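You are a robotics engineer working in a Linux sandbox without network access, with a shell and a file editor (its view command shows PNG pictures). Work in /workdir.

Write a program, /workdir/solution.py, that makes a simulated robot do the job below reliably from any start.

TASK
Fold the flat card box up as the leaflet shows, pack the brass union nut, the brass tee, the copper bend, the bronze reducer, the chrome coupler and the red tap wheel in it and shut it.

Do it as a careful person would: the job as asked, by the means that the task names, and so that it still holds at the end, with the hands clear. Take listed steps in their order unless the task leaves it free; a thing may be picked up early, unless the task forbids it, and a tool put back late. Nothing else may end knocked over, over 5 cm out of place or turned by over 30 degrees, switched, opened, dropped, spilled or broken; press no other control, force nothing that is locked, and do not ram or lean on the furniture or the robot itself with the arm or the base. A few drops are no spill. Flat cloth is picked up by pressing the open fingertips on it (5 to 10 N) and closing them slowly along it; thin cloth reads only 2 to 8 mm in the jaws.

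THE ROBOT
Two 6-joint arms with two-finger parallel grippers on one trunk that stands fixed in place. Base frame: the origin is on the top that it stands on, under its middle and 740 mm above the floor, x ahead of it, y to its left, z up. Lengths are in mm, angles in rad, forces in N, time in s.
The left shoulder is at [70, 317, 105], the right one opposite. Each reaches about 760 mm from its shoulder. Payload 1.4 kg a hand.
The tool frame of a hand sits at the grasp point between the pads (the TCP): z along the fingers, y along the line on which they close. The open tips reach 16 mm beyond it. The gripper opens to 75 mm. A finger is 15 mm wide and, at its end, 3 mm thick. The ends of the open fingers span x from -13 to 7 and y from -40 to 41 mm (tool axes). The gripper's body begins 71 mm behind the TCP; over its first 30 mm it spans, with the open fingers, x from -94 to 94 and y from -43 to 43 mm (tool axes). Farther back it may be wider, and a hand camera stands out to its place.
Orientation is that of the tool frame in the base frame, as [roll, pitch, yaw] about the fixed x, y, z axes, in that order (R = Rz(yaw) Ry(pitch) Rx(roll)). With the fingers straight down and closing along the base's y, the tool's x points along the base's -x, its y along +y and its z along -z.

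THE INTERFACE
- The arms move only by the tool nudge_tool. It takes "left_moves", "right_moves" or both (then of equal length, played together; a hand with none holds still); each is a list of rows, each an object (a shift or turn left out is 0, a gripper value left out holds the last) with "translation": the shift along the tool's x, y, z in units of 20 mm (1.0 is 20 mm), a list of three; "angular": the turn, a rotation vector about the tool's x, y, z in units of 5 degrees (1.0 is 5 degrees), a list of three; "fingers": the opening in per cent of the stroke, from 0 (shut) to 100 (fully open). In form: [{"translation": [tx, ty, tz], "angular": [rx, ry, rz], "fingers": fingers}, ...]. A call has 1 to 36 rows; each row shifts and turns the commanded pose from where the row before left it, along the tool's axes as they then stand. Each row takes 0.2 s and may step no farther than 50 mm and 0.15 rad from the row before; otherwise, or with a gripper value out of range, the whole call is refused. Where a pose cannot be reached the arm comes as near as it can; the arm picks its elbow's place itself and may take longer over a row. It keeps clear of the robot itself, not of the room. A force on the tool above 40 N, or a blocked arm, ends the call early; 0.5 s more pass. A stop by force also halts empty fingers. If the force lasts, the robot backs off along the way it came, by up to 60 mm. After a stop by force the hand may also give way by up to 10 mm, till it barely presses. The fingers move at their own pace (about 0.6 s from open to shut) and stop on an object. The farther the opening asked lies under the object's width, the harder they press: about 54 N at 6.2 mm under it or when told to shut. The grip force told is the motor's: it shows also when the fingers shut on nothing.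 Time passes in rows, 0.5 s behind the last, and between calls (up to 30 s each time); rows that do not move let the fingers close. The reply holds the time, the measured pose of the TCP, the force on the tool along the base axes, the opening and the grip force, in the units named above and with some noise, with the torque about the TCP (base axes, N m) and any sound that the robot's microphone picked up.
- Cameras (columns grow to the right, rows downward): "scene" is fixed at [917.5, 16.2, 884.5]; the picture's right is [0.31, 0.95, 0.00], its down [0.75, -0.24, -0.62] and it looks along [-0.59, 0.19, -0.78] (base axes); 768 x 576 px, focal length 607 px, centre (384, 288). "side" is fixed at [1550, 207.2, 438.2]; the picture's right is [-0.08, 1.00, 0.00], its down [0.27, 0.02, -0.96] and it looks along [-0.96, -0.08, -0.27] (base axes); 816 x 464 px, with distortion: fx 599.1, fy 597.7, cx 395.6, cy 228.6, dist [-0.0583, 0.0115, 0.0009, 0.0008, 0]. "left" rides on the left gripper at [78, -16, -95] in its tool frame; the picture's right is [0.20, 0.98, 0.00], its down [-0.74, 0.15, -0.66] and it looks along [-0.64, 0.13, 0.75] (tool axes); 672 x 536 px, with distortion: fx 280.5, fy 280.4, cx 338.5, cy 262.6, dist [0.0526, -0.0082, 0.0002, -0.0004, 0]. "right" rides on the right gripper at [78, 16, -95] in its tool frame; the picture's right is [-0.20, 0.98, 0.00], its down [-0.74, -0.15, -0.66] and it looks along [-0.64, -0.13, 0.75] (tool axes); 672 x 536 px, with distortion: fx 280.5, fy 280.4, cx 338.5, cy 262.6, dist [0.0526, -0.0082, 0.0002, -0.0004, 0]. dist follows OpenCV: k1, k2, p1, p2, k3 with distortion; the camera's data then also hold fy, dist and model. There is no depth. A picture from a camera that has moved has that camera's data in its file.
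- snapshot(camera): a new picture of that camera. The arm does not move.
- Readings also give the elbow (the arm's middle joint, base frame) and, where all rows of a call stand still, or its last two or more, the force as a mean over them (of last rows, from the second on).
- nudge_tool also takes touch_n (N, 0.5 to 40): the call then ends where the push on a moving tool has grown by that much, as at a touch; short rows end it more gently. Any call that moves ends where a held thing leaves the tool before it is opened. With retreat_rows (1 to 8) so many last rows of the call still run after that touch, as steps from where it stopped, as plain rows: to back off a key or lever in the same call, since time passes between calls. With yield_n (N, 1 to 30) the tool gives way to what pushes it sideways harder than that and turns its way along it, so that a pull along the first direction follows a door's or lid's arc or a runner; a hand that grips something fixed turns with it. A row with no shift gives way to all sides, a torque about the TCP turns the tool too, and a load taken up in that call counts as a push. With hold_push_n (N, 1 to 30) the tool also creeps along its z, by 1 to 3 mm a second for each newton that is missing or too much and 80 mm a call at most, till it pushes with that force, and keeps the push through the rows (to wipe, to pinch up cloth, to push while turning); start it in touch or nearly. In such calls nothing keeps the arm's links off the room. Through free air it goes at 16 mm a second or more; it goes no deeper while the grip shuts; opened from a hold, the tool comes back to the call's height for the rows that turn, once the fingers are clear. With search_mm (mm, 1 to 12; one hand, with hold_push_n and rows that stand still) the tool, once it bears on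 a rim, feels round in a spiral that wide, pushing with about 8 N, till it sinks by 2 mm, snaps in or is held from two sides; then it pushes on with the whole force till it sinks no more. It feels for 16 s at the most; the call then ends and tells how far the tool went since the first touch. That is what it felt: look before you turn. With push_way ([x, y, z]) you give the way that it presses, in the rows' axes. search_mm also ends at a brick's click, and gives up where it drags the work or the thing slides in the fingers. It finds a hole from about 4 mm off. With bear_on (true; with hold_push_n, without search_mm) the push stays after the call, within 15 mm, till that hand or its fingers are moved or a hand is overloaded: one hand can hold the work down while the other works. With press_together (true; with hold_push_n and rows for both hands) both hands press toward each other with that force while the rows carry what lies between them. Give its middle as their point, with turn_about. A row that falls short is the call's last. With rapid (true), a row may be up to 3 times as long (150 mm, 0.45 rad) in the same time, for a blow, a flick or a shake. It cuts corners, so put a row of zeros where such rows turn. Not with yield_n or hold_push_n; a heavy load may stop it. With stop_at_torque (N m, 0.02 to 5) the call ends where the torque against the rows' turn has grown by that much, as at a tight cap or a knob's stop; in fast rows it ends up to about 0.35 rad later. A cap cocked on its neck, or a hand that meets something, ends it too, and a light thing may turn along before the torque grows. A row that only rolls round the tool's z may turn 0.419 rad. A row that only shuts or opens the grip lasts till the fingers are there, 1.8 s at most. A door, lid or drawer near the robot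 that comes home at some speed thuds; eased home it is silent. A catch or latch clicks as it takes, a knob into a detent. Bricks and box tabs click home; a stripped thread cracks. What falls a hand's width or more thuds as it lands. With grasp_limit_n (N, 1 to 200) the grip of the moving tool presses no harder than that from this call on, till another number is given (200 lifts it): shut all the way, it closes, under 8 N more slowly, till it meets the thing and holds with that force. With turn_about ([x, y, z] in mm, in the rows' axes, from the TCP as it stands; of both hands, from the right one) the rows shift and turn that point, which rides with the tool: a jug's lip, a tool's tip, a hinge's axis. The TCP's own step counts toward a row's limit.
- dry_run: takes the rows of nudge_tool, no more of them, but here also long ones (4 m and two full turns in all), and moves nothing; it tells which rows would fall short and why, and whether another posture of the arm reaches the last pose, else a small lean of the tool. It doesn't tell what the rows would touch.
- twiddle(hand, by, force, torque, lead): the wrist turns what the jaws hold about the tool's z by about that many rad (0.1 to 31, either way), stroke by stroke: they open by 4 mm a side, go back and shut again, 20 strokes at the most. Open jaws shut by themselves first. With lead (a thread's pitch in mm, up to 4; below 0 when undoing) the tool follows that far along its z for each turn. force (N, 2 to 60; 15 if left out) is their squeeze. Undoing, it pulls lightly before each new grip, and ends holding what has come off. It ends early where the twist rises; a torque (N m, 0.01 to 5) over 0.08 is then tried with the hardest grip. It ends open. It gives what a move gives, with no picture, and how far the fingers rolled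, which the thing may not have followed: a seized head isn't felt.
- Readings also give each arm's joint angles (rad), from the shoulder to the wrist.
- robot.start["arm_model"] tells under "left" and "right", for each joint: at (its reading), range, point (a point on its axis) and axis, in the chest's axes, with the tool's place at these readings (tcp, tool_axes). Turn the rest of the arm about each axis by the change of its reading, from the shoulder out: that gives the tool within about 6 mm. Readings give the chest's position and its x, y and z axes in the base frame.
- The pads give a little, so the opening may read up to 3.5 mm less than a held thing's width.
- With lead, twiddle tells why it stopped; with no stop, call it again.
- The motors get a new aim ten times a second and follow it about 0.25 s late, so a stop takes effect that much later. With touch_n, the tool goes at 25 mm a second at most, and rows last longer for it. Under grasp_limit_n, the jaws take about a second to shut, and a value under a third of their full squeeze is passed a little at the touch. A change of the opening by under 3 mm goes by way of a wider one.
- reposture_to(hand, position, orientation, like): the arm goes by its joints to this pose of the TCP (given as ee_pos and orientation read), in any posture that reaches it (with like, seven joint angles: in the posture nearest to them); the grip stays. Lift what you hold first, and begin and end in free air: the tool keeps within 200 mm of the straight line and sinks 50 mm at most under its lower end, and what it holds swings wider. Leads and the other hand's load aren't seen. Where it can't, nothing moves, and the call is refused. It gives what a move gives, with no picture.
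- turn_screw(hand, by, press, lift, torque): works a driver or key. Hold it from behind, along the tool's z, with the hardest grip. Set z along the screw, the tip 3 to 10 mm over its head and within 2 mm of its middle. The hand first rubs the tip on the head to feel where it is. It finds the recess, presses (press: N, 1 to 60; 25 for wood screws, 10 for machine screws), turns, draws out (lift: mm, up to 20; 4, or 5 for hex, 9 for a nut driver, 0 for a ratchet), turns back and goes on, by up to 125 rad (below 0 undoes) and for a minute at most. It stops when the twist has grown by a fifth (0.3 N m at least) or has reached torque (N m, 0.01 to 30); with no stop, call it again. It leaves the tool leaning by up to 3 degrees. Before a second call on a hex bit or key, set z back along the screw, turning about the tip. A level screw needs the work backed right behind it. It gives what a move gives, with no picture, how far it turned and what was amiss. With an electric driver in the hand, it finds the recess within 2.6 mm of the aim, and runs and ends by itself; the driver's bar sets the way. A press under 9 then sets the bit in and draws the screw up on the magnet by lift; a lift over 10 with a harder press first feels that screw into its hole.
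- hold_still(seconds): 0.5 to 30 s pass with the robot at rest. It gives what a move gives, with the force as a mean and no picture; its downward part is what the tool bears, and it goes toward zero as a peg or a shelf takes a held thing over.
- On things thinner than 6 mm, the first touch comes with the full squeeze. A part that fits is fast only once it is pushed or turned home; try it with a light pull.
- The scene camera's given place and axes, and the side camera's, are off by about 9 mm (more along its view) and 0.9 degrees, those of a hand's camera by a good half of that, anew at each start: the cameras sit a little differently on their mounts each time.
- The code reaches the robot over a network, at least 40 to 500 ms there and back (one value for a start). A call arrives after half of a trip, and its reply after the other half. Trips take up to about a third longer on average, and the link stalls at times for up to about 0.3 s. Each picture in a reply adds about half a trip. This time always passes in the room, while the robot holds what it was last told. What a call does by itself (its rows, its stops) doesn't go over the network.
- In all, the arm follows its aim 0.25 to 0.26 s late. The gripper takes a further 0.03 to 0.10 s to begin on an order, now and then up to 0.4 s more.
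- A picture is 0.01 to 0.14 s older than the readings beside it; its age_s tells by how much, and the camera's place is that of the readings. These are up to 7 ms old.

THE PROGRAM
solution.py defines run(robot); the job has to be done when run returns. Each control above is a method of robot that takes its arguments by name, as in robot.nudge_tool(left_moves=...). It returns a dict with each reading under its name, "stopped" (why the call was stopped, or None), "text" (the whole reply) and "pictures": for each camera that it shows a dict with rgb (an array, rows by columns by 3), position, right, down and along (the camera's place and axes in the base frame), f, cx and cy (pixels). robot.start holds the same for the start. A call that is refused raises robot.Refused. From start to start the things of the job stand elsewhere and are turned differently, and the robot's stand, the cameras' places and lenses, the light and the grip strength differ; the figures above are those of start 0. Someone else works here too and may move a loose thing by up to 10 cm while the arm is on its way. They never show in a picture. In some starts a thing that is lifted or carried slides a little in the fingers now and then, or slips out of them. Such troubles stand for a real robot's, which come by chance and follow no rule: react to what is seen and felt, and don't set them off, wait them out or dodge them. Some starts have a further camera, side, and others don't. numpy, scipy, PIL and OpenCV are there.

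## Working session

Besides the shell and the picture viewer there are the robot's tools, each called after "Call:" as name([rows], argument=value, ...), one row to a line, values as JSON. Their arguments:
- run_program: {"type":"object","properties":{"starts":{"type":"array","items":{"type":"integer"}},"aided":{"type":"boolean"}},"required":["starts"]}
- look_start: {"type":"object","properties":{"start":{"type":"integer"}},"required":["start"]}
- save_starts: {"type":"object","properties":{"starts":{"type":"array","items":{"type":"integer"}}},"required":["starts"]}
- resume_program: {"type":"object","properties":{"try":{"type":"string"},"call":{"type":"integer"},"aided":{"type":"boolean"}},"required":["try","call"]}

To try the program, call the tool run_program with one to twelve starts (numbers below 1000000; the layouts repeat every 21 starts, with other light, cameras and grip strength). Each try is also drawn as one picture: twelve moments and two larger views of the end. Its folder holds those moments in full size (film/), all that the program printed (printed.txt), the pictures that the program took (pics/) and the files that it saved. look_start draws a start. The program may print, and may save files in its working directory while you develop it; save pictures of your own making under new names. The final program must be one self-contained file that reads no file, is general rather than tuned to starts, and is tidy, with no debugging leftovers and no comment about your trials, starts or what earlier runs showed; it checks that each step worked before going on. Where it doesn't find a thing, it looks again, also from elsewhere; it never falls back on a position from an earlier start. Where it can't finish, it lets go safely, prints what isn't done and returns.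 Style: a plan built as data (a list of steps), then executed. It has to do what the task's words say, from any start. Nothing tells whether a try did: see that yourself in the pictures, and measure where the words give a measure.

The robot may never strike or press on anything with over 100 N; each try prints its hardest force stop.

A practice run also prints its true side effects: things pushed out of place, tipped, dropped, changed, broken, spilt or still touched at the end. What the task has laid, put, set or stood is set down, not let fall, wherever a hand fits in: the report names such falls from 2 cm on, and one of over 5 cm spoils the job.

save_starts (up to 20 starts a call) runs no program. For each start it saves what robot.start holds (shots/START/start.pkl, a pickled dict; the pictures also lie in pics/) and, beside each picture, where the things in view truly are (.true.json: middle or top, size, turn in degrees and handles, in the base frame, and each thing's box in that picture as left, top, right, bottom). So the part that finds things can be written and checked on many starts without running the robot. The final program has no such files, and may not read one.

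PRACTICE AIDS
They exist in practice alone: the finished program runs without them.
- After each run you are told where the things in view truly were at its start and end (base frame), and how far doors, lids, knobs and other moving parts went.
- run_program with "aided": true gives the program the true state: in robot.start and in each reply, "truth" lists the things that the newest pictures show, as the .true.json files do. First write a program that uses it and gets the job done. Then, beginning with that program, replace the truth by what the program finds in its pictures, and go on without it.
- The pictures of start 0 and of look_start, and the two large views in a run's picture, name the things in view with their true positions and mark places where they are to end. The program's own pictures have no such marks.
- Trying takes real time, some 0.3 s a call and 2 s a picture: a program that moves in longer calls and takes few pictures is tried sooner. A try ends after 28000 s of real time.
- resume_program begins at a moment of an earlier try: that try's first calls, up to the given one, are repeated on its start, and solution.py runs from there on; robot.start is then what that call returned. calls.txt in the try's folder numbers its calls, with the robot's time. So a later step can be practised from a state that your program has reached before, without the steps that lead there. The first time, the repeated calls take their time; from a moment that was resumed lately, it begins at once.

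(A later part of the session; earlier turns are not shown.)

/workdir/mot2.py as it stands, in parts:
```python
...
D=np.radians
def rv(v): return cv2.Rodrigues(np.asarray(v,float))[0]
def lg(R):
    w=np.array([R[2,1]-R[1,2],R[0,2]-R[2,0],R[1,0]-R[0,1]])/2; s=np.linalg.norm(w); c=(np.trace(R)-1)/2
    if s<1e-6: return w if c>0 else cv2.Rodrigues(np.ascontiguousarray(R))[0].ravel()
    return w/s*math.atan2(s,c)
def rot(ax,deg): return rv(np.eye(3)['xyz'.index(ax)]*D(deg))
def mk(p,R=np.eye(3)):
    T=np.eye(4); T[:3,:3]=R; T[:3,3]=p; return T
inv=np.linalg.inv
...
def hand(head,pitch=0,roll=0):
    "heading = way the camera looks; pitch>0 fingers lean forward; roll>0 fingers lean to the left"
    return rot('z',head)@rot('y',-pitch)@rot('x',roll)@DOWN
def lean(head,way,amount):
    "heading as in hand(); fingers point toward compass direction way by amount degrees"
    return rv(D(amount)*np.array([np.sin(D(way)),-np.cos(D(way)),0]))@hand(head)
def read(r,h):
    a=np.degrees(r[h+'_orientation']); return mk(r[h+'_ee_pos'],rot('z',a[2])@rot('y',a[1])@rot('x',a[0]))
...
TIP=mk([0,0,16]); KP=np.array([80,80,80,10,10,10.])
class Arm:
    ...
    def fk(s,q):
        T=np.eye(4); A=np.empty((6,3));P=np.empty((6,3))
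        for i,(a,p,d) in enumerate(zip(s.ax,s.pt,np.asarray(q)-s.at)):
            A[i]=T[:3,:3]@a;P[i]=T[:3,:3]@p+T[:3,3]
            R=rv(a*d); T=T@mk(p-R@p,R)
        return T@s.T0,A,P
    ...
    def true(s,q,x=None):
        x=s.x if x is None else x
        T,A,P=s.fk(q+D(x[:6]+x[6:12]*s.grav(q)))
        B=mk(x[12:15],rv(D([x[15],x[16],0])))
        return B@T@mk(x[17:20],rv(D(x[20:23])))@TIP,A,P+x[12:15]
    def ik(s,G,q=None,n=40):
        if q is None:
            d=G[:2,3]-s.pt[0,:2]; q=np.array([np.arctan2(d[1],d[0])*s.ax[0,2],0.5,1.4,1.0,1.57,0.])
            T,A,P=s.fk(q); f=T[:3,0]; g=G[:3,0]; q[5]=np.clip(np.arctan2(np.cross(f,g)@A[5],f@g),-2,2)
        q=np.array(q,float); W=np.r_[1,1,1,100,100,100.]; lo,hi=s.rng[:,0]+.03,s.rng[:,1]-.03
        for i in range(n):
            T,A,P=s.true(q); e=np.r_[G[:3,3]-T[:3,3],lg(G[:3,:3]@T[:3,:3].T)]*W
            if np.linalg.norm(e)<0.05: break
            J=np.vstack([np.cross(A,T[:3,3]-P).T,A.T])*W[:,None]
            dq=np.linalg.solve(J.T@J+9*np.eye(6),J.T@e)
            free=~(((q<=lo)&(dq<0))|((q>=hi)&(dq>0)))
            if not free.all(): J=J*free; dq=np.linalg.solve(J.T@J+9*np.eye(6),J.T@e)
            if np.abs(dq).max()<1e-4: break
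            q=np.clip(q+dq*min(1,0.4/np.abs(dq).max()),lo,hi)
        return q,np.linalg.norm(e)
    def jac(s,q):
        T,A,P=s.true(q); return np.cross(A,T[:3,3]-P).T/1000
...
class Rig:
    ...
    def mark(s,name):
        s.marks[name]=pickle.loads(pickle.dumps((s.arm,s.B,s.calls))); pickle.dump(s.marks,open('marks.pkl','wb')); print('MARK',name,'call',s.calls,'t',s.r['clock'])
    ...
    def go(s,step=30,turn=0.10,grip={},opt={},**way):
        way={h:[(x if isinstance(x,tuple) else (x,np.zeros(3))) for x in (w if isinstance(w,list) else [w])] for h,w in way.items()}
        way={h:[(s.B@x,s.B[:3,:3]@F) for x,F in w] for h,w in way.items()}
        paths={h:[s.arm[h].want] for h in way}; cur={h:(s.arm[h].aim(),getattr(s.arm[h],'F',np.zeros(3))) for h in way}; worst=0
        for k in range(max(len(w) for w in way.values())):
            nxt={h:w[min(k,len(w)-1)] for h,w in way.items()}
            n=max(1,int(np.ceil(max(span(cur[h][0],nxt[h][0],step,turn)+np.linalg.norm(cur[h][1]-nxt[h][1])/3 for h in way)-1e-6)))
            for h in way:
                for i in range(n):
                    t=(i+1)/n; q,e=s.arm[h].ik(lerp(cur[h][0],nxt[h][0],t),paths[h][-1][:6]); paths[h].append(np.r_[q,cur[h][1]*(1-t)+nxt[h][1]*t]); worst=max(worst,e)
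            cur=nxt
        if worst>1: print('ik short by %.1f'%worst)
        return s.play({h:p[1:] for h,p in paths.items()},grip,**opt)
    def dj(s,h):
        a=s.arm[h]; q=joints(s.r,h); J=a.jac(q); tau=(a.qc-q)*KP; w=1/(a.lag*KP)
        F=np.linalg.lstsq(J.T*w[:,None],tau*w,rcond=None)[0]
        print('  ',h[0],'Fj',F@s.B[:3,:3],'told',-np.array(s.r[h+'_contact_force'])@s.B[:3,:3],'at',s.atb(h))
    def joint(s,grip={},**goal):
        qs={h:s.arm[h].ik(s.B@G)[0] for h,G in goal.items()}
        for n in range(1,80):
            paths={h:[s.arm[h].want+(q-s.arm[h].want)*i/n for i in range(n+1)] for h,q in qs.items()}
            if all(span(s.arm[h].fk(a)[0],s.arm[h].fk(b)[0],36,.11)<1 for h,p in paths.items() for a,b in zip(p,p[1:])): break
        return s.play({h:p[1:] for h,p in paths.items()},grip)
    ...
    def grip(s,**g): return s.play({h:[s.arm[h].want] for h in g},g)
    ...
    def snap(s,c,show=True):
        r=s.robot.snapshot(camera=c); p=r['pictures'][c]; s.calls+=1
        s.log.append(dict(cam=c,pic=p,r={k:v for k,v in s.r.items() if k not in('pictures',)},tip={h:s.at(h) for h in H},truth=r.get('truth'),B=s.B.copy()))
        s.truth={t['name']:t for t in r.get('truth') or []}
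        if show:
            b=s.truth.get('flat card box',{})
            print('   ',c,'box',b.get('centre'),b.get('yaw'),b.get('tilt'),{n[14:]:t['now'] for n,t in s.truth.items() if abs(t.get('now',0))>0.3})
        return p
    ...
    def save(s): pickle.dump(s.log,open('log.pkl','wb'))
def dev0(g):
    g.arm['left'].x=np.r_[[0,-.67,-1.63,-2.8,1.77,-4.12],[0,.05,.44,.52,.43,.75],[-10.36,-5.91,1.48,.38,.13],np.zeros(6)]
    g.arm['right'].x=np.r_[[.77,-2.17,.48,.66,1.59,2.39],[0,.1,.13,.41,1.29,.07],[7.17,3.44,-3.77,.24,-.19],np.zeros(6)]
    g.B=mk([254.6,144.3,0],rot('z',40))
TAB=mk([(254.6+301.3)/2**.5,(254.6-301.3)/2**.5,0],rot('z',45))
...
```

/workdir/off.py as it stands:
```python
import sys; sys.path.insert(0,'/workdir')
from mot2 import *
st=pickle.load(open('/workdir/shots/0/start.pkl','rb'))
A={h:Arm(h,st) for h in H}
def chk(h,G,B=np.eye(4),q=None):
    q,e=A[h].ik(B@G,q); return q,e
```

View /workdir/v/a.png

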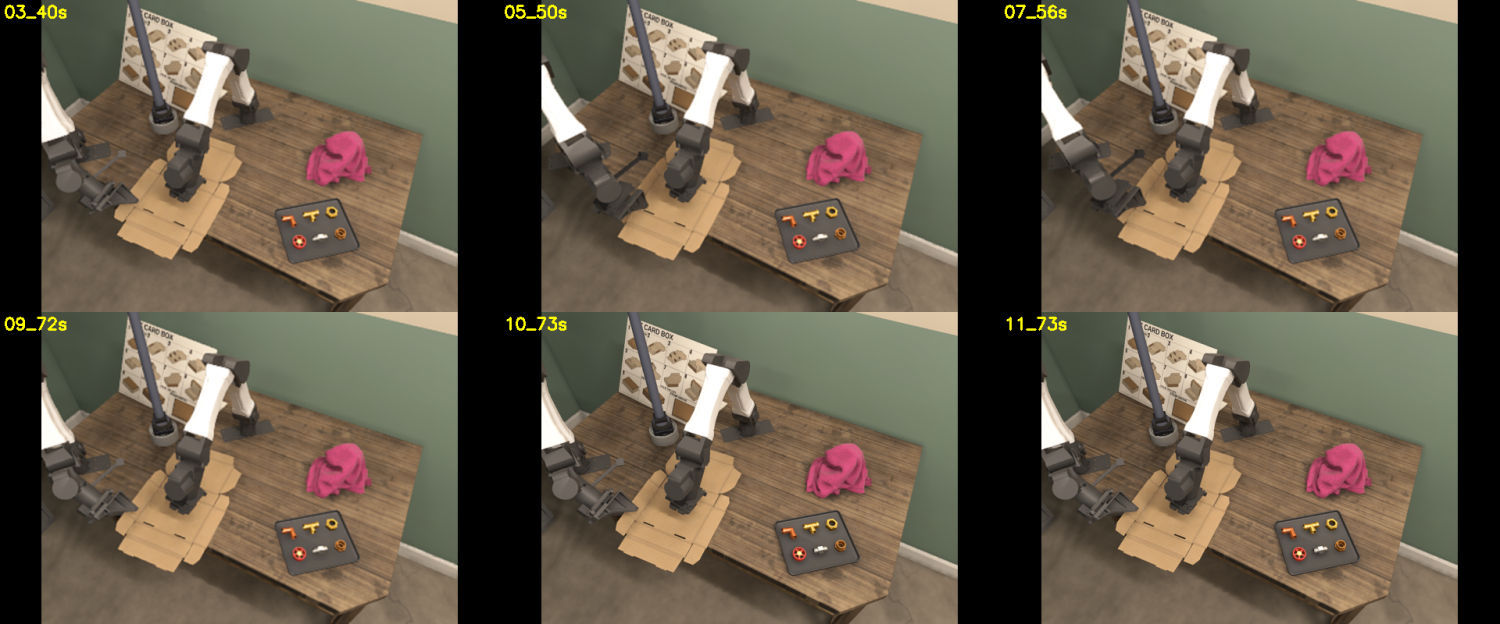

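```bash
cd /workdir; cat > solution.py <<'E'
import sys; sys.path.insert(0,'/workdir')
from mot2 import *
def run(robot):
    g=Rig(robot,('012_start0','90'))
    g.B=mk([340,-24,0],rot('z',50))
    def dn(a): c,s=np.cos(D(a)),np.sin(D(a)); return np.array([c,0,-s]),np.array([s,0,c])
    RR=lean(-90,0,30)
    def P(a,r=32,y=-30):
        d,n=dn(a); return mk(np.array([-96.5,y,1.5])-r*d-5*n,RR)
    g.go(right=[mk([-85,-57,75],lean(-90,0,10)),mk([-150,-30,75],RR)],step=15); g.snap('right')
    g.go(right=[mk([-150,-30,20],RR),P(40)],grip=dict(right=0),step=15); g.snap('right')
    for top in (70,110,130,150,170):
        g.go(right=[(P(a),dn(a)[1]*5*min(1,(a-40)/40)) for a in range(50,top+1,10)],step=6); g.dj('right'); g.snap('right')
        g.go(right=[P(a) for a in range(top-10,39,-10)],step=8); g.dj('right'); g.snap('right')
    g.mark('end')
    robot.hold_still(seconds=20); g.snap('scene')
    g.save()
E
```

```text
(no output)
```

Call:
resume_program(try="012_start0", call=36, aided=true)

```text
start 0: the program ran to its end; ended at 118 s after 26 calls; force stops 0; side effects: carton is still touched; carton left side is still touched; picture: runs/013_start0/film.png
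truly, at the start (base frame, mm): flat card box middle [255.0, 144.0, 2.0], turned 40.0 degrees; brass union nut middle [527.0, 415.0, 12.0], turned -96.0 degrees; flat card box inside top [254.0, 145.0, 3.0], turned 40.0 degrees; brass tee middle [520.0, 353.0, 14.0], turned -96.0 degrees; copper bend middle [514.0, 283.0, 13.0], turned -96.0 degrees; bronze reducer middle [597.0, 408.0, 14.0], turned -96.0 degrees; chrome coupler middle [591.0, 346.0, 14.0], turned -96.0 degrees; red tap wheel middle [585.0, 284.0, 13.0], turned -96.0 degrees; pink t-shirt middle [361.0, 523.0, 35.0], its own corners (two of the hem, then the upper outer ends) [[415.0, 462.0, 2.0], [349.0, 503.0, 1.0], [419.0, 604.0, 1.0], [353.0, 428.0, 3.0]], the middle of its top edge [334.0, 625.0, 2.0], 17% lying open; flat card box right lid wing middle [223.0, 353.0, 2.0], turned to 0.0 degrees (shut 90.0, open 0.0); flat card box lid flap middle [89.0, 344.0, 2.0], turned to 0.0 degrees (shut 90.0, open 0.0); flat card box lid middle [141.0, 281.0, 2.0], turned to -0.0 degrees (shut 90.0, open 0.0); flat card box right back ear middle [289.0, 290.0, 2.0], turned to 0.0 degrees (shut 90.0, open 0.0); flat card box inner wall middle [346.0, 34.0, 2.0], turned to 0.0 degrees (shut 90.0, open 0.0); flat card box back wall middle [197.0, 214.0, 2.0], turned to -0.0 degrees (shut 90.0, open 0.0); flat card box left front ear middle [224.0, -5.0, 2.0], turned to -0.0 degrees (shut 90.0, open 0.0)
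truly, at the end (base frame, mm): flat card box middle [341.0, -24.0, 1.0], turned 50.0 degrees; brass union nut middle [527.0, 415.0, 12.0], turned -96.0 degrees; flat card box inside top [339.0, -23.0, 3.0], turned 50.0 degrees; brass tee middle [520.0, 353.0, 14.0], turned -96.0 degrees; copper bend middle [514.0, 283.0, 13.0], turned -96.0 degrees; bronze reducer middle [597.0, 408.0, 14.0], turned -96.0 degrees; chrome coupler middle [591.0, 346.0, 14.0], turned -96.0 degrees; red tap wheel middle [585.0, 284.0, 13.0], turned -96.0 degrees; flat card box left side middle [266.0, -112.0, 15.0], turned to 36.0 degrees (shut 90.0, open 0.0); flat card box back wall middle [270.0, 35.0, 2.0], turned to 0.2 degrees (shut 90.0, open 0.0); flat card box left front ear middle [339.0, -173.0, 15.0], turned to 0.3 degrees (shut 90.0, open 0.0); flat card box right side middle [417.0, 67.0, 2.0], turned to 0.4 degrees (shut 90.0, open 0.0); flat card box right back ear middle [348.0, 125.0, 2.0], turned to 0.6 degrees (shut 90.0, open 0.0); flat card box left back ear middle [197.0, -53.0, 15.0], turned to 0.2 degrees (shut 90.0, open 0.0); flat card box front wall middle [411.0, -84.0, 1.0], turned to -0.0 degrees (shut 90.0, open 0.0); flat card box lid middle [204.0, 91.0, 2.0], turned to -0.1 degrees (shut 90.0, open 0.0)
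truly, parts that move: flat card box right lid wing turns from 90 (shut) to 0 (open) degrees: 0 at the start, 0 to 0 on the way, 0 at the end; flat card box lid flap turns from 90 (shut) to 0 (open) degrees: 0 at the start, 0 to 0 on the way, 0 at the end; flat card box lid turns from 90 (shut) to 0 (open) degrees: -0 at the start, -0.1 to -0 on the way, -0.1 at the end; flat card box right back ear turns from 90 (shut) to 0 (open) degrees: 0 at the start, 0 to 0.6 on the way, 0.6 at the end; flat card box inner wall turns from 90 (shut) to 0 (open) degrees: 0 at the start, 0 to 0 on the way, -0 at the end; flat card box back wall turns from 90 (shut) to 0 (open) degrees: -0 at the start, -0 to 0.6 on the way, 0.2 at the end; flat card box left front ear turns from 90 (shut) to 0 (open) degrees: -0 at the start, -0 to 0.3 on the way, 0.3 at the end; flat card box left back ear turns from 90 (shut) to 0 (open) degrees: 0.2 at the start, 0.2 to 0.2 on the way, 0.2 at the end
    right box [341.0, -24.0, 1.0] 50.0 0 {'left side': 45.0, 'right side': 0.4, 'right back ear': 0.6}
    right box [341.0, -24.0, 1.0] 50.0 0 {'left side': 45.4, 'right side': 0.4, 'right back ear': 0.6}
   r Fj [2.3 0.1 0.6] told [ 4.3 -0.6  2.3] at [-106.4  -31.4   31.6]
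    right box [341.0, -24.0, 1.0] 50.0 0 {'left side': 74.1, 'right side': 0.4, 'right back ear': 0.6}
   r Fj [-2.6 -0.4  4.6] told [-0.8 -0.3  0.1] at [-125.4  -30.    16.8]
    right box [341.0, -24.0, 1.0] 50.0 0 {'left side': 45.0, 'right side': 0.4, 'right back ear': 0.6}
   r Fj [ 5.   0.1 -3.6] told [ 4.6 -1.1  0. ] at [-84.8 -31.5  35. ]
    right box [341.0, -24.0, 1.0] 50.0 0 {'left side': 109.1, 'right side': 0.4, 'right back ear': 0.6}
   r Fj [-0.1 -0.2  1.6] told [-1.3  0.6 -0.9] at [-125.4  -30.1   18.4]
    right box [341.0, -24.0, 1.0] 50.0 0 {'left side': 55.5, 'right side': 0.4, 'right back ear': 0.6}
   r Fj [ 1.1  0.2 -1.6] told [-0.1 -0.2  0.9] at [-68.4 -35.7  30.8]
    right box [341.0, -24.0, 1.0] 50.0 0 {'left side': 55.5, 'right side': 0.4, 'right back ear': 0.6}
   r Fj [-1.9 -0.4  2.4] told [-1.3  0.2 -1.6] at [-120.7  -30.8   22.2]
    right box [341.0, -24.0, 1.0] 50.0 0 {'left side': 36.4, 'right side': 0.4, 'right back ear': 0.6}
   r Fj [ 1.9  0.3 -3.1] told [ 0.8  0.5 -0.4] at [-69.  -32.7  18.6]
    right box [341.0, -24.0, 1.0] 50.0 0 {'left side': 42.7, 'right side': 0.4, 'right back ear': 0.6}
   r Fj [-1.5 -0.6  1.6] told [-1.7  0.4 -1. ] at [-120.1  -30.4   22.4]
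    right box [341.0, -24.0, 1.0] 50.0 0 {'left side': 36.4, 'right side': 0.4, 'right back ear': 0.6}
   r Fj [ 3.6  1.  -7. ] told [ 3.9  1.9 -7.1] at [-76.3 -28.6   2. ]
    right box [341.0, -24.0, 1.0] 50.0 0 {'left side': 42.7, 'right side': 0.4, 'right back ear': 0.6}
   r Fj [-2.2 -0.6  2.6] told [-1.9  0.7 -0.8] at [-119.9  -30.7   22.3]
    right box [341.0, -24.0, 1.0] 50.0 0 {'left side': 37.3, 'right side': 0.4, 'right back ear': 0.6}
MARK end call 60 t 96.5
    scene box [341.0, -24.0, 1.0] 50.0 0 {'left side': 36.0, 'right side': 0.4, 'right back ear': 0.6}
```

```bash
cd /workdir; cat > solution.py <<'E'
import sys; sys.path.insert(0,'/workdir')
from mot2 import *
def run(robot):
    g=Rig(robot,('012_start0','90'))
    g.B=mk([340,-24,0],rot('z',50))
    def dn(a): c,s=np.cos(D(a)),np.sin(D(a)); return np.array([c,0,-s]),np.array([s,0,c])
    RR=lean(-90,0,30)
    def P(a,r=25,y=-30):
        d,n=dn(a); return mk(np.array([-96.5,y,1.5])-r*d-5*n,RR)
    g.go(right=[mk([-85,-57,75],lean(-90,0,10)),mk([-150,-30,75],RR)],step=15); g.snap('right')
    g.go(right=[mk([-150,-30,20],RR),P(40)],grip=dict(right=0),step=15)
    for top in (100,120,140,160,175):
        g.go(right=[(P(a),dn(a)[1]*6*min(1,(a-40)/40)+dn(a)[0]*2) for a in range(50,top+1,5)],step=6); g.dj('right'); g.snap('right')
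        g.go(right=[P(a) for a in range(top-10,39,-10)],step=8); g.dj('right'); g.snap('right')
    g.mark('end')
    robot.hold_still(seconds=20); g.snap('scene')
    g.save()
E
```

```text
(no output)
```

Call:
resume_program(try="012_start0", call=36, aided=true)

```text
start 0: the program ran to its end; ended at 122 s after 25 calls; force stops 0; side effects: carton is still touched; picture: runs/014_start0/film.png
truly, at the start (base frame, mm): flat card box middle [255.0, 144.0, 2.0], turned 40.0 degrees; brass union nut middle [527.0, 415.0, 12.0], turned -96.0 degrees; flat card box inside top [254.0, 145.0, 3.0], turned 40.0 degrees; brass tee middle [520.0, 353.0, 14.0], turned -96.0 degrees; copper bend middle [514.0, 283.0, 13.0], turned -96.0 degrees; bronze reducer middle [597.0, 408.0, 14.0], turned -96.0 degrees; chrome coupler middle [591.0, 346.0, 14.0], turned -96.0 degrees; red tap wheel middle [585.0, 284.0, 13.0], turned -96.0 degrees; pink t-shirt middle [361.0, 523.0, 35.0], its own corners (two of the hem, then the upper outer ends) [[415.0, 462.0, 2.0], [349.0, 503.0, 1.0], [419.0, 604.0, 1.0], [353.0, 428.0, 3.0]], the middle of its top edge [334.0, 625.0, 2.0], 17% lying open; flat card box right lid wing middle [223.0, 353.0, 2.0], turned to 0.0 degrees (shut 90.0, open 0.0); flat card box lid flap middle [89.0, 344.0, 2.0], turned to 0.0 degrees (shut 90.0, open 0.0); flat card box lid middle [141.0, 281.0, 2.0], turned to -0.0 degrees (shut 90.0, open 0.0); flat card box right back ear middle [289.0, 290.0, 2.0], turned to 0.0 degrees (shut 90.0, open 0.0); flat card box inner wall middle [346.0, 34.0, 2.0], turned to 0.0 degrees (shut 90.0, open 0.0); flat card box back wall middle [197.0, 214.0, 2.0], turned to -0.0 degrees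 (shut 90.0, open 0.0); flat card box left front ear middle [224.0, -5.0, 2.0], turned to -0.0 degrees (shut 90.0, open 0.0)
truly, at the end (base frame, mm): flat card box middle [341.0, -24.0, 1.0], turned 50.0 degrees; brass union nut middle [527.0, 415.0, 12.0], turned -96.0 degrees; flat card box inside top [340.0, -23.0, 3.0], turned 50.0 degrees; brass tee middle [520.0, 353.0, 14.0], turned -96.0 degrees; copper bend middle [514.0, 283.0, 13.0], turned -96.0 degrees; bronze reducer middle [597.0, 408.0, 14.0], turned -96.0 degrees; chrome coupler middle [591.0, 346.0, 14.0], turned -96.0 degrees; red tap wheel middle [585.0, 284.0, 13.0], turned -96.0 degrees; flat card box left side middle [270.0, -108.0, 20.0], turned to 54.1 degrees (shut 90.0, open 0.0); flat card box back wall middle [271.0, 35.0, 2.0], turned to 0.2 degrees (shut 90.0, open 0.0); flat card box left front ear middle [343.0, -169.0, 20.0], turned to 0.3 degrees (shut 90.0, open 0.0); flat card box right side middle [418.0, 67.0, 2.0], turned to 0.4 degrees (shut 90.0, open 0.0); flat card box right back ear middle [348.0, 126.0, 2.0], turned to 0.6 degrees (shut 90.0, open 0.0); flat card box left back ear middle [201.0, -49.0, 20.0], turned to 0.2 degrees (shut 90.0, open 0.0); flat card box front wall middle [411.0, -83.0, 1.0], turned to -0.0 degrees (shut 90.0, open 0.0); flat card box lid middle [204.0, 91.0, 2.0], turned to -0.1 degrees (shut 90.0, open 0.0)
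truly, parts that move: flat card box right lid wing turns from 90 (shut) to 0 (open) degrees: 0 at the start, 0 to 0 on the way, 0 at the end; flat card box lid flap turns from 90 (shut) to 0 (open) degrees: 0 at the start, 0 to 0 on the way, 0 at the end; flat card box lid turns from 90 (shut) to 0 (open) degrees: -0 at the start, -0.1 to -0 on the way, -0.1 at the end; flat card box right back ear turns from 90 (shut) to 0 (open) degrees: 0 at the start, 0 to 0.6 on the way, 0.6 at the end; flat card box inner wall turns from 90 (shut) to 0 (open) degrees: 0 at the start, 0 to 0 on the way, -0 at the end; flat card box back wall turns from 90 (shut) to 0 (open) degrees: -0 at the start, -0 to 0.3 on the way, 0.2 at the end; flat card box left front ear turns from 90 (shut) to 0 (open) degrees: -0 at the start, -0 to 0.3 on the way, 0.3 at the end; flat card box left side turns from 90 (shut) to 0 (open) degrees: 89.8 at the start, 45 to 90.3 on the way, 54.1 at the end
    right box [341.0, -24.0, 1.0] 50.0 0 {'left side': 45.0, 'right side': 0.4, 'right back ear': 0.6}
   r Fj [ 4.9 -0.2 -2.6] told [ 5.8 -0.6 -0.5] at [-96.5 -29.6  23.2]
    right box [341.0, -24.0, 1.0] 50.0 0 {'left side': 90.3, 'right side': 0.4, 'right back ear': 0.6}
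   r Fj [-1.9 -0.5  4.1] told [-1.6  0.8  0. ] at [-120.7  -29.3   12.6]
    right box [341.0, -24.0, 1.0] 50.0 0 {'left side': 48.5, 'right side': 0.4, 'right back ear': 0.6}
   r Fj [ 4.8  0.3 -3. ] told [ 6.1  1.  -2.2] at [-98.1 -30.1  13.9]
    right box [341.0, -24.0, 1.0] 50.0 0 {'left side': 83.9, 'right side': 0.4, 'right back ear': 0.6}
   r Fj [-1.4 -0.5  3.2] told [-1.8  0.3  0. ] at [-119.7  -29.5   14.2]
    right box [341.0, -24.0, 1.0] 50.0 0 {'left side': 50.0, 'right side': 0.4, 'right back ear': 0.6}
   r Fj [ 4.   0.4 -3.8] told [ 4.7 -1.  -0.5] at [-97.8 -28.9   4.4]
    right box [341.0, -24.0, 1.0] 50.0 0 {'left side': 79.6, 'right side': 0.4, 'right back ear': 0.6}
   r Fj [-1.4 -0.6  3.3] told [-1.8  1.4 -0.7] at [-119.7  -29.3   13.6]
    right box [341.0, -24.0, 1.0] 50.0 0 {'left side': 51.5, 'right side': 0.4, 'right back ear': 0.6}
   r Fj [ 5.9  1.6 -9.7] told [ 6.9  1.6 -8. ] at [-97.9 -28.5  -0.7]
    right box [341.0, -24.0, 1.0] 50.0 0 {'left side': 80.2, 'right side': 0.4, 'right back ear': 0.6}
   r Fj [-2.6 -0.7  4.9] told [-1.   0.6 -0.2] at [-119.5  -29.4   13. ]
    right box [341.0, -24.0, 1.0] 50.0 0 {'left side': 52.7, 'right side': 0.4, 'right back ear': 0.6}
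   r Fj [  9.    3.1 -17.3] told [  9.5   1.9 -17.3] at [-98.4 -28.   -1.9]
    right box [341.0, -24.0, 1.0] 50.0 0 {'left side': 80.2, 'right side': 0.4, 'right back ear': 0.6}
   r Fj [-1.4 -0.5  3. ] told [-1.7  0.6  0.2] at [-117.3  -30.5   15.2]
    right box [341.0, -24.0, 1.0] 50.0 0 {'left side': 54.1, 'right side': 0.4, 'right back ear': 0.6}
MARK end call 59 t 100.1
    scene box [341.0, -24.0, 1.0] 50.0 0 {'left side': 54.1, 'right side': 0.4, 'right back ear': 0.6}
```

```bash
cd /workdir; cat > solution.py <<'E'
import sys; sys.path.insert(0,'/workdir')
from mot2 import *
def run(robot):
    g=Rig(robot,('012_start0','90'))
    g.B=mk([340,-24,0],rot('z',50))
    def dn(a): c,s=np.cos(D(a)),np.sin(D(a)); return np.array([c,0,-s]),np.array([s,0,c])
    RR=lean(-90,0,20)
    def P(a,r=29,y=-30):
        d,n=dn(a); return mk(np.array([-96.5,y,1.5])-r*d-5*n,RR)
    def PF(a): return P(a),dn(a)[1]*(a/20.)
    g.go(right=[mk([-85,-57,75],lean(-90,0,10)),mk([-150,-30,75],RR)],step=15)
    g.go(right=[mk([-150,-30,20],RR),P(40)],grip=dict(right=0),step=15)
    g.go(right=[PF(a) for a in range(50,101,10)],step=6)
    for a in range(100,171,10):
        g.go(right=PF(a),step=4); g.dj('right'); g.snap('right')
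    g.mark('over')
    g.go(right=[P(a) for a in range(160,39,-10)],step=8); g.dj('right'); g.snap('right')
    g.mark('end')
    robot.hold_still(seconds=20); g.snap('scene')
    g.save()
E
```

```text
(no output)
```

Call:
resume_program(try="012_start0", call=36, aided=true)

```text
start 0: the program ran to its end; ended at 98 s after 23 calls; force stops 0; side effects: carton is still touched; picture: runs/015_start0/film.png
truly, at the start (base frame, mm): flat card box middle [255.0, 144.0, 2.0], turned 40.0 degrees; brass union nut middle [527.0, 415.0, 12.0], turned -96.0 degrees; flat card box inside top [254.0, 145.0, 3.0], turned 40.0 degrees; brass tee middle [520.0, 353.0, 14.0], turned -96.0 degrees; copper bend middle [514.0, 283.0, 13.0], turned -96.0 degrees; bronze reducer middle [597.0, 408.0, 14.0], turned -96.0 degrees; chrome coupler middle [591.0, 346.0, 14.0], turned -96.0 degrees; red tap wheel middle [585.0, 284.0, 13.0], turned -96.0 degrees; pink t-shirt middle [361.0, 523.0, 35.0], its own corners (two of the hem, then the upper outer ends) [[415.0, 462.0, 2.0], [349.0, 503.0, 1.0], [419.0, 604.0, 1.0], [353.0, 428.0, 3.0]], the middle of its top edge [334.0, 625.0, 2.0], 17% lying open; flat card box right lid wing middle [223.0, 353.0, 2.0], turned to 0.0 degrees (shut 90.0, open 0.0); flat card box lid flap middle [89.0, 344.0, 2.0], turned to 0.0 degrees (shut 90.0, open 0.0); flat card box lid middle [141.0, 281.0, 2.0], turned to -0.0 degrees (shut 90.0, open 0.0); flat card box right back ear middle [289.0, 290.0, 2.0], turned to 0.0 degrees (shut 90.0, open 0.0); flat card box inner wall middle [346.0, 34.0, 2.0], turned to 0.0 degrees (shut 90.0, open 0.0); flat card box back wall middle [197.0, 214.0, 2.0], turned to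 -0.0 degrees (shut 90.0, open 0.0); flat card box left front ear middle [224.0, -5.0, 2.0], turned to -0.0 degrees (shut 90.0, open 0.0)
truly, at the end (base frame, mm): flat card box middle [341.0, -24.0, 1.0], turned 50.0 degrees; brass union nut middle [527.0, 415.0, 12.0], turned -96.0 degrees; flat card box inside top [340.0, -23.0, 3.0], turned 50.0 degrees; brass tee middle [520.0, 353.0, 14.0], turned -96.0 degrees; copper bend middle [514.0, 283.0, 13.0], turned -96.0 degrees; bronze reducer middle [597.0, 408.0, 14.0], turned -96.0 degrees; chrome coupler middle [591.0, 346.0, 14.0], turned -96.0 degrees; red tap wheel middle [585.0, 284.0, 13.0], turned -96.0 degrees; flat card box left side middle [277.0, -100.0, 24.0], turned to 83.6 degrees (shut 90.0, open 0.0); flat card box back wall middle [271.0, 35.0, 2.0], turned to 0.1 degrees (shut 90.0, open 0.0); flat card box left front ear middle [346.0, -164.0, 23.0], turned to -10.3 degrees (shut 90.0, open 0.0); flat card box right side middle [418.0, 67.0, 2.0], turned to 0.4 degrees (shut 90.0, open 0.0); flat card box right back ear middle [348.0, 126.0, 2.0], turned to 0.6 degrees (shut 90.0, open 0.0); flat card box left back ear middle [205.0, -45.0, 23.0], turned to -10.3 degrees (shut 90.0, open 0.0); flat card box front wall middle [411.0, -83.0, 1.0], turned to -0.0 degrees (shut 90.0, open 0.0); flat card box lid middle [204.0, 91.0, 2.0], turned to -0.1 degrees (shut 90.0, open 0.0)
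truly, parts that move: flat card box right lid wing turns from 90 (shut) to 0 (open) degrees: 0 at the start, 0 to 0 on the way, 0 at the end; flat card box lid flap turns from 90 (shut) to 0 (open) degrees: 0 at the start, 0 to 0 on the way, 0 at the end; flat card box lid turns from 90 (shut) to 0 (open) degrees: -0 at the start, -0.1 to -0 on the way, -0.1 at the end; flat card box right back ear turns from 90 (shut) to 0 (open) degrees: 0 at the start, 0 to 0.6 on the way, 0.6 at the end; flat card box inner wall turns from 90 (shut) to 0 (open) degrees: 0 at the start, 0 to 0 on the way, -0 at the end; flat card box back wall turns from 90 (shut) to 0 (open) degrees: -0 at the start, -0 to 0.3 on the way, 0.1 at the end; flat card box left front ear turns from 90 (shut) to 0 (open) degrees: -0 at the start, -26.5 to 0.3 on the way, -10.3 at the end; flat card box left side turns from 90 (shut) to 0 (open) degrees: 89.8 at the start, 45 to 146.3 on the way, 83.6 at the end
   r Fj [ 4.4 -0.  -0.9] told [ 6.3 -0.6  1.2] at [-93.4 -30.7  29.6]
    right box [341.0, -24.0, 1.0] 50.0 0 {'left side': 96.1, 'right side': 0.4, 'right back ear': 0.6}
   r Fj [ 5.1 -0.1 -2.5] told [ 6.8 -1.2  0.1] at [-89.1 -30.3  28.6]
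    right box [341.0, -24.0, 1.0] 50.0 0 {'left side': 104.8, 'right side': 0.4, 'right back ear': 0.6}
   r Fj [ 4.6 -0.2 -2.5] told [ 6.8 -1.2  0.4] at [-81.8 -30.7  27.4]
    right box [341.0, -24.0, 1.0] 50.0 0 {'left side': 119.0, 'right side': 0.4, 'right back ear': 0.6}
   r Fj [ 4.4 -0.1 -3.7] told [ 4.7 -0.1 -0.6] at [-76.8 -31.3  25.3]
    right box [341.0, -24.0, 1.0] 50.0 0 {'left side': 128.5, 'right side': 0.4, 'right back ear': 0.6}
   r Fj [ 4.5  0.1 -5.6] told [ 7.  -0.6 -2.8] at [-74.4 -31.4  22.4]
    right box [341.0, -24.0, 1.0] 50.0 0 {'left side': 134.9, 'left front ear': -1.2, 'right side': 0.4, 'right back ear': 0.6, 'left back ear': -1.2}
   r Fj [ 5.7  0.6 -9.5] told [ 6.4  0.6 -6.3] at [-73.6 -31.9  21. ]
    right box [341.0, -24.0, 1.0] 50.0 0 {'left side': 137.6, 'left front ear': -6.1, 'right side': 0.4, 'right back ear': 0.6, 'left back ear': -6.0}
   r Fj [  6.3   1.1 -13.8] told [  6.1  -0.3 -10.7] at [-72.4 -32.   19.4]
    right box [341.0, -24.0, 1.0] 50.0 0 {'left side': 141.8, 'left front ear': -14.7, 'right side': 0.4, 'right back ear': 0.6, 'left back ear': -14.7}
   r Fj [  6.9   1.9 -18.9] told [  4.5   1.4 -15.6] at [-72.4 -31.6  16.3]
    right box [341.0, -24.0, 1.0] 50.0 0 {'left side': 146.3, 'left front ear': -26.5, 'right side': 0.4, 'right back ear': 0.6, 'left back ear': -26.5}
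MARK over call 55 t 72.3
   r Fj [-0.3 -0.2  1.8] told [-2.2  0.5 -0.8] at [-122.6  -30.8   15.3]
    right box [341.0, -24.0, 1.0] 50.0 0 {'left side': 83.6, 'left front ear': -10.3, 'right side': 0.4, 'right back ear': 0.6, 'left back ear': -10.3}
MARK end call 57 t 76.6
    scene box [341.0, -24.0, 1.0] 50.0 0 {'left side': 83.6, 'left front ear': -10.3, 'right side': 0.4, 'right back ear': 0.6, 'left back ear': -10.3}
```

```bash
cd /workdir
cat > solution.py <<'E'
import sys; sys.path.insert(0,'/workdir')
from mot2 import *
def run(robot):
    g=Rig(robot,('012_start0','90'))
    g.B=mk([340,-24,0],rot('z',50))
    def dn(a): c,s=np.cos(D(a)),np.sin(D(a)); return np.array([c,0,-s]),np.array([s,0,c])
    RR=lean(-90,0,20)
    def P(a,r=29,y=-30):
        d,n=dn(a); return mk(np.array([-96.5,y,1.5])-r*d-5*n,RR)
    def PF(a): return P(a),dn(a)[1]*(a/25.)
    g.go(right=[mk([-85,-57,75],lean(-90,0,10)),mk([-150,-30,75],RR)],step=15)
    g.go(right=[mk([-150,-30,20],RR),P(40)],grip=dict(right=0),step=15)
    for hold in (0,5,15,30,60):
        g.go(right=[PF(a) for a in range(50,101,10)],step=6); t=time.time()
        for k in range(0,hold,30): robot.hold_still(seconds=min(30,hold)); g.calls+=1
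        print('hold',hold,'real',time.time()-t); g.snap('right')
        g.go(right=[P(a) for a in range(90,39,-10)],step=8); g.snap('right')
    robot.hold_still(seconds=30); g.snap('scene')
    g.save()
E
```

```text
(no output)
```

Call:
resume_program(try="012_start0", call=36, aided=true)

```text
start 0: the program ran to its end; ended at 232 s after 29 calls; force stops 0; side effects: carton is still touched; picture: runs/016_start0/film.png
truly, at the start (base frame, mm): flat card box middle [255.0, 144.0, 2.0], turned 40.0 degrees; brass union nut middle [527.0, 415.0, 12.0], turned -96.0 degrees; flat card box inside top [254.0, 145.0, 3.0], turned 40.0 degrees; brass tee middle [520.0, 353.0, 14.0], turned -96.0 degrees; copper bend middle [514.0, 283.0, 13.0], turned -96.0 degrees; bronze reducer middle [597.0, 408.0, 14.0], turned -96.0 degrees; chrome coupler middle [591.0, 346.0, 14.0], turned -96.0 degrees; red tap wheel middle [585.0, 284.0, 13.0], turned -96.0 degrees; pink t-shirt middle [361.0, 523.0, 35.0], its own corners (two of the hem, then the upper outer ends) [[415.0, 462.0, 2.0], [349.0, 503.0, 1.0], [419.0, 604.0, 1.0], [353.0, 428.0, 3.0]], the middle of its top edge [334.0, 625.0, 2.0], 17% lying open; flat card box right lid wing middle [223.0, 353.0, 2.0], turned to 0.0 degrees (shut 90.0, open 0.0); flat card box lid flap middle [89.0, 344.0, 2.0], turned to 0.0 degrees (shut 90.0, open 0.0); flat card box lid middle [141.0, 281.0, 2.0], turned to -0.0 degrees (shut 90.0, open 0.0); flat card box right back ear middle [289.0, 290.0, 2.0], turned to 0.0 degrees (shut 90.0, open 0.0); flat card box inner wall middle [346.0, 34.0, 2.0], turned to 0.0 degrees (shut 90.0, open 0.0); flat card box back wall middle [197.0, 214.0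, 2.0], turned to -0.0 degrees (shut 90.0, open 0.0); flat card box left front ear middle [224.0, -5.0, 2.0], turned to -0.0 degrees (shut 90.0, open 0.0)
truly, at the end (base frame, mm): flat card box middle [342.0, -23.0, 1.0], turned 51.0 degrees; brass union nut middle [527.0, 415.0, 12.0], turned -96.0 degrees; flat card box inside top [341.0, -22.0, 3.0], turned 51.0 degrees; brass tee middle [520.0, 353.0, 14.0], turned -96.0 degrees; copper bend middle [514.0, 283.0, 13.0], turned -96.0 degrees; bronze reducer middle [597.0, 408.0, 14.0], turned -96.0 degrees; chrome coupler middle [591.0, 346.0, 14.0], turned -96.0 degrees; red tap wheel middle [585.0, 284.0, 13.0], turned -96.0 degrees; flat card box left side middle [273.0, -107.0, 20.0], turned to 56.6 degrees (shut 90.0, open 0.0); flat card box back wall middle [271.0, 35.0, 2.0], turned to 0.2 degrees (shut 90.0, open 0.0); flat card box left front ear middle [346.0, -167.0, 20.0], turned to 0.3 degrees (shut 90.0, open 0.0); flat card box right side middle [418.0, 69.0, 2.0], turned to 0.4 degrees (shut 90.0, open 0.0); flat card box right back ear middle [347.0, 127.0, 2.0], turned to 0.6 degrees (shut 90.0, open 0.0); flat card box left back ear middle [203.0, -49.0, 20.0], turned to 0.2 degrees (shut 90.0, open 0.0); flat card box front wall middle [413.0, -81.0, 1.0], turned to -0.1 degrees (shut 90.0, open 0.0); flat card box lid middle [205.0, 90.0, 2.0], turned to -0.2 degrees (shut 90.0, open 0.0)
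truly, parts that move: flat card box right lid wing turns from 90 (shut) to 0 (open) degrees: 0 at the start, 0 to 0 on the way, 0 at the end; flat card box lid flap turns from 90 (shut) to 0 (open) degrees: 0 at the start, 0 to 0 on the way, 0 at the end; flat card box lid turns from 90 (shut) to 0 (open) degrees: -0 at the start, -0.2 to -0 on the way, -0.2 at the end; flat card box right back ear turns from 90 (shut) to 0 (open) degrees: 0 at the start, 0 to 0.6 on the way, 0.6 at the end; flat card box inner wall turns from 90 (shut) to 0 (open) degrees: 0 at the start, 0 to 0 on the way, -0 at the end; flat card box back wall turns from 90 (shut) to 0 (open) degrees: -0 at the start, -0 to 0.3 on the way, 0.2 at the end; flat card box left front ear turns from 90 (shut) to 0 (open) degrees: -0 at the start, -0 to 0.3 on the way, 0.3 at the end; flat card box left side turns from 90 (shut) to 0 (open) degrees: 89.8 at the start, 45 to 97.1 on the way, 56.6 at the end
hold 0 real 4.76837158203125e-06
    right box [341.0, -24.0, 1.0] 50.0 0 {'left side': 93.3, 'right side': 0.4, 'right back ear': 0.6}
    right box [341.0, -24.0, 1.0] 50.0 0 {'left side': 49.1, 'right side': 0.4, 'right back ear': 0.6}
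hold 5 real 10.079825162887573
    right box [341.0, -24.0, 1.0] 50.0 0 {'left side': 93.4, 'right side': 0.4, 'right back ear': 0.6}
    right box [341.0, -24.0, 1.0] 50.0 0 {'left side': 53.7, 'right side': 0.4, 'right back ear': 0.6}
hold 15 real 27.732991933822632
    right box [341.0, -24.0, 1.0] 50.0 0 {'left side': 94.3, 'right side': 0.4, 'right back ear': 0.6}
    right box [341.0, -24.0, 1.0] 50.0 0 {'left side': 54.8, 'right side': 0.4, 'right back ear': 0.6}
hold 30 real 56.21089744567871
    right box [342.0, -23.0, 1.0] 50.0 0 {'left side': 97.1, 'right side': 0.4, 'right back ear': 0.6}
    right box [342.0, -23.0, 1.0] 50.0 0 {'left side': 56.6, 'right side': 0.4, 'right back ear': 0.6}
hold 60 real 106.62879014015198
    right box [342.0, -23.0, 1.0] 51.0 0 {'left side': 96.7, 'right side': 0.4, 'right back ear': 0.6}
    right box [342.0, -23.0, 1.0] 51.0 0 {'left side': 56.6, 'right side': 0.4, 'right back ear': 0.6}
    scene box [342.0, -23.0, 1.0] 51.0 0 {'left side': 56.6, 'right side': 0.4, 'right back ear': 0.6}
```

```bash
cd /workdir
cat > t.py <<'E'
from off import *
np.set_printoptions(precision=3)
for h in H:
    a=A[h]; q=np.array([0,0,0,0,np.pi/2,0]); T,ax,P=a.fk(q); print(h); print(np.c_[ax,P]); print(T)
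print(st['arm_model']['left'].keys())
for i in range(20):
    s=pickle.load(open(f'/workdir/shots/{i}/start.pkl','rb')); a=Arm('left',s); T,ax,P=a.fk([0,0,0,0,np.pi/2,0]); print(i,P[0],P[1],T[:3,3],s['chest position'],list(s['pictures']))
E
python3 t.py
```

```text
left
[[  0.      0.     -1.     59.8   300.1    64.2  ]
 [  0.      1.      0.     79.814 300.087 105.1  ]
 [  0.      1.     -0.     79.782 300.045 369.128]
 [  0.      1.      0.     19.748 300.085 614.154]
 [ -1.      0.      0.    -19.777 300.133 688.193]
 [ -0.     -0.     -1.     19.75  300.088 723.461]]
[[  1.      0.      0.     63.752]
 [ -0.      1.      0.    300.04 ]
 [ -0.     -0.      1.    854.466]
 [  0.      0.      0.      1.   ]]
right
[[   0.       0.       1.      59.8   -299.9     64.2  ]
 [  -0.       1.       0.      79.801 -299.854  105.1  ]
 [  -0.       1.       0.      79.77  -299.912  369.103]
 [  -0.       1.       0.      19.761 -299.848  614.12 ]
 [   1.       0.      -0.     -19.71  -299.848  688.119]
 [  -0.       0.       1.      19.719 -299.85   723.424]]
[[   1.      -0.      -0.      63.805]
 [   0.       1.       0.    -299.867]
 [   0.      -0.       1.     854.374]
 [   0.       0.       0.       1.   ]]
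dict_keys(['at', 'range', 'point', 'axis', 'slides', 'tcp', 'tool_axes'])
0 [ 59.8 300.1  64.2] [ 79.814 300.087 105.1  ] [ 63.752 300.04  854.466] [-0.2, 0.1, 105.1] ['scene', 'right', 'left', 'side']
1 [ 60.1 300.   63.9] [ 80.053 300.005 104.8  ] [ 64.082 300.109 854.258] [0.1, 0.0, 104.8] ['scene', 'right', 'left', 'side']
2 [ 60.1 299.8  64.2] [ 80.101 299.785 105.1  ] [ 64.175 299.857 854.423] [0.1, -0.2, 105.1] ['scene', 'right', 'left', 'side']
3 [ 60.2 300.2  64.2] [ 80.201 300.175 105.1  ] [ 64.083 300.21  854.44 ] [0.2, 0.2, 105.1] ['scene', 'right', 'left', 'side']
4 [ 60.  299.9  64.2] [ 80.041 299.865 105.1  ] [ 64.055 299.874 854.482] [0.0, -0.1, 105.1] ['scene', 'right', 'left', 'side']
5 [ 60.1 299.9  63.9] [ 80.108 299.935 104.8  ] [ 64.116 299.869 854.045] [0.1, -0.1, 104.8] ['scene', 'right', 'left', 'side']
6 [ 60.  299.9  64.2] [ 80.   299.82 105.1 ] [ 63.997 299.847 854.355] [-0.0, -0.1, 105.1] ['scene', 'right', 'left', 'side']
7 [ 60.  300.   64.1] [ 80.001 299.971 105.   ] [ 63.889 299.976 854.334] [-0.0, -0.0, 105.0] ['scene', 'right', 'left', 'side']
8 [ 60.  300.   64.1] [ 80.001 299.978 105.   ] [ 64.017 300.044 854.349] [-0.0, -0.0, 105.0] ['scene', 'right', 'left', 'side']
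9 [ 60.  300.   64.2] [ 80.001 299.957 105.1  ] [ 64.008 299.948 854.432] [-0.0, 0.0, 105.1] ['scene', 'right', 'left', 'side']
10 [ 60.  300.   64.2] [ 80.001 299.988 105.1  ] [ 63.902 299.981 854.386] [-0.0, -0.0, 105.1] ['scene', 'right', 'left', 'side']
11 [ 60.  299.9  64. ] [ 80.014 299.887 104.9  ] [ 63.928 299.836 854.168] [0.0, -0.1, 104.9] ['scene', 'right', 'left', 'side']
12 [ 60.1 300.   64. ] [ 80.053 299.987 104.9  ] [ 64.084 299.996 854.215] [0.1, 0.0, 104.9] ['scene', 'right', 'left', 'side']
13 [ 60.  299.9  64.1] [ 80.001 299.871 105.   ] [ 64.03  299.895 854.379] [-0.0, -0.1, 105.0] ['scene', 'right', 'left', 'side']
14 [ 59.9 300.1  64.2] [ 79.901 300.061 105.1  ] [ 63.882 300.071 854.523] [-0.1, 0.1, 105.1] ['scene', 'right', 'left', 'side']
15 [ 60.1 300.   64.1] [ 80.126 299.97  105.   ] [ 64.148 299.956 854.352] [0.1, -0.0, 105.0] ['scene', 'right', 'left', 'side']
16 [ 60.  300.2  64.3] [ 80.001 300.157 105.2  ] [ 63.937 300.187 854.521] [-0.0, 0.2, 105.2] ['scene', 'right', 'left', 'side']
17 [ 59.9 300.1  64.3] [ 79.901 300.071 105.2  ] [ 63.904 300.098 854.51 ] [-0.1, 0.1, 105.2] ['scene', 'right', 'left', 'side']
18 [ 59.7 300.   63.9] [ 79.701 299.954 104.8  ] [ 63.721 300.054 854.192] [-0.3, -0.0, 104.8] ['scene', 'right', 'left', 'side']
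19 [ 60.  300.   64.1] [ 80.    299.924 105.   ] [ 64.003 299.915 854.312] [-0.0, -0.0, 105.0] ['scene', 'right', 'left', 'side']
```

```bash
cd /workdir; python3 - <<'E'
s=open('mot2.py').read()
old=s[s.index("    def ik(s,G,q=None,n=40):"):s.index("    def jac(s,q):")]
new='''    def solve(s,G):
        W=(G@[-44,0,-182.2,1])[:3]-s.pt[0]; az=math.atan2(W[1],W[0]); R=rv([0,0,-az])@G[:3,:3]
        phi=math.atan2(R[0,2],R[2,2])%(2*np.pi); side=math.asin(R[1,2])
        x,z=math.hypot(W[0],W[1])-20-74*math.sin(phi),W[2]-40.9-74*math.cos(phi); d=math.hypot(x,z)
        bend=math.acos(np.clip((d*d-264**2-252.3**2)/(2*264*252.3),-1,1))
        q2=math.atan2(x,z)-math.atan2(252.3*math.sin(bend),264+252.3*math.cos(bend)); q3=bend+.2402
        R=rv([side,0,0])@rv([0,-phi,0])@R; k=s.ax[0,2] if not hasattr(s,'sg') else s.sg
        k=1 if s.name=='right' else -1
        return np.array([k*az,q2,q3,phi-q2-q3,np.pi/2-k*side,k*math.atan2(R[1,0],R[0,0])])
    def ik(s,G,q=None):
        lo,hi=s.rng[:,0]+.03,s.rng[:,1]-.03
        for tilt in np.arange(0,45,.5):
            N=G; q=s.solve(G)
            if tilt:
                W=G[:3,3]-s.pt[0]; n=np.array([W[1],-W[0],0]); N=mk(G[:3,3],rv(n/np.linalg.norm(n)*D(tilt))@G[:3,:3]); q=s.solve(N)
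            if q[3]>hi[3]+.15: continue
            for i in range(4): q=s.solve(N@inv(s.true(q)[0])@s.fk(q)[0]@TIP)
            if q[3]<=hi[3]-.02: break
        q=np.clip(q,lo,hi); T=s.true(q)[0]; s.tilt=tilt
        return q,np.linalg.norm(T[:3,3]-G[:3,3])+100*np.linalg.norm(lg(T[:3,:3]@N[:3,:3].T))
'''
s=s.replace(old,new).replace("; k=s.ax[0,2] if not hasattr(s,'sg') else s.sg","")
s=s.replace("worst=max(worst,e)\n","worst=max(worst,e); tilt=max(tilt,s.arm[h].tilt)\n").replace("; worst=0\n","; worst=0; tilt=0\n").replace("if worst>1: print('ik short by %.1f'%worst)","if worst>1 or tilt: print('ik short by %.1f, tilt %.0f'%(worst,tilt))")
open('mot2.py','w').write(s)
E
cat > t.py <<'E'
from off import *
B=TAB@mk([-33,46,0],rot('z',3))
class G: arm=A
dev0(G)
for a in (30,45,60,90,110,120,130,140):
    c,s=np.cos(D(a)),np.sin(D(a))
    q,e=chk('right',mk([-96.5-12*c,-55,1.5+12*s],lean(-90,0,90-a)),B); print('R',a,np.degrees(q),round(e,1),A['right'].tilt)
t=time.time()
for a in (30,45,60,90,110,120,130,140):
    c,s=np.cos(D(a)),np.sin(D(a))
    q,e=chk('left',mk([96.5+12*c,-55,1.5+12*s],lean(-90,180,90-a)),B); print('L',a,np.degrees(q),round(e,1),A['left'].tilt)
print(time.time()-t)
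E
python3 t.py
cat > solution.py <<'E'
import sys; sys.path.insert(0,'/workdir')
from mot2 import *
def run(robot):
    g=Rig(robot); dev0(g); g.B=np.eye(4)
    g.joint(left=mk([300,110,110],hand(0)),right=mk([300,-60,60],hand(75,35)),grip=dict(left=0,right=75))
    g.snap('right')
    g.go(left=mk([300,110,110],hand(-90))); g.snap('right')
    g.grip(left=75); g.snap('right')
    g.go(left=mk([300,110,110],hand(0))); g.snap('right')
    g.go(left=mk([300,70,70],hand(0)),grip=dict(left=0)); g.snap('right')
    g.go(left=mk([300,70,70],hand(-90))); g.snap('right')
    g.save()
E
```

```text
R 30 [  2.7  -6.7 170.5 -34.6  50.8  61.2] 0.2 0.0
R 45 [  9.3 -13.8 157.1  -1.6  62.4  58.6] 0.2 0.0
R 60 [ 15.6  -8.6 142.6  19.7  73.1  59.5] 0.2 0.0
R 90 [ 25.1  13.7 111.4  54.9  88.5  65.4] 0.2 0.0
R 110 [28.9 32.5 88.6 78.  94.7 70.4] 0.2 0.0
R 120 [30.2 38.  81.9 84.5 96.8 72.7] 0.2 4.5
R 130 [31.2 38.1 81.8 84.5 98.4 75. ] 0.2 14.5
R 140 [32.  38.2 81.7 84.6 99.8 77.5] 0.2 24.5
L 30 [ 17.   68.4  38.   84.2  25.2 -47.1] 0.1 36.5
L 45 [ 20.8  67.6  31.6  84.8  41.5 -26. ] 0.1 19.5
L 60 [ 25.3  64.8  30.9  83.9  56.9 -15.1] 0.1 12.0
L 90 [36.2 62.3 30.8 83.2 87.9 -1.7] 0.1 5.5
L 110 [ 43.6  65.1  28.2  85.1 108.5   5.8] 0.1 4.0
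L 120 [ 47.   66.3  29.   85.  118.8   9.9] 0.1 4.5
L 130 [ 50.1  67.9  30.1  84.8 129.   14.7] 0.1 6.0
L 140 [ 52.9  69.1  33.   83.7 139.5  21.3] 0.1 9.5
0.13061118125915527
```

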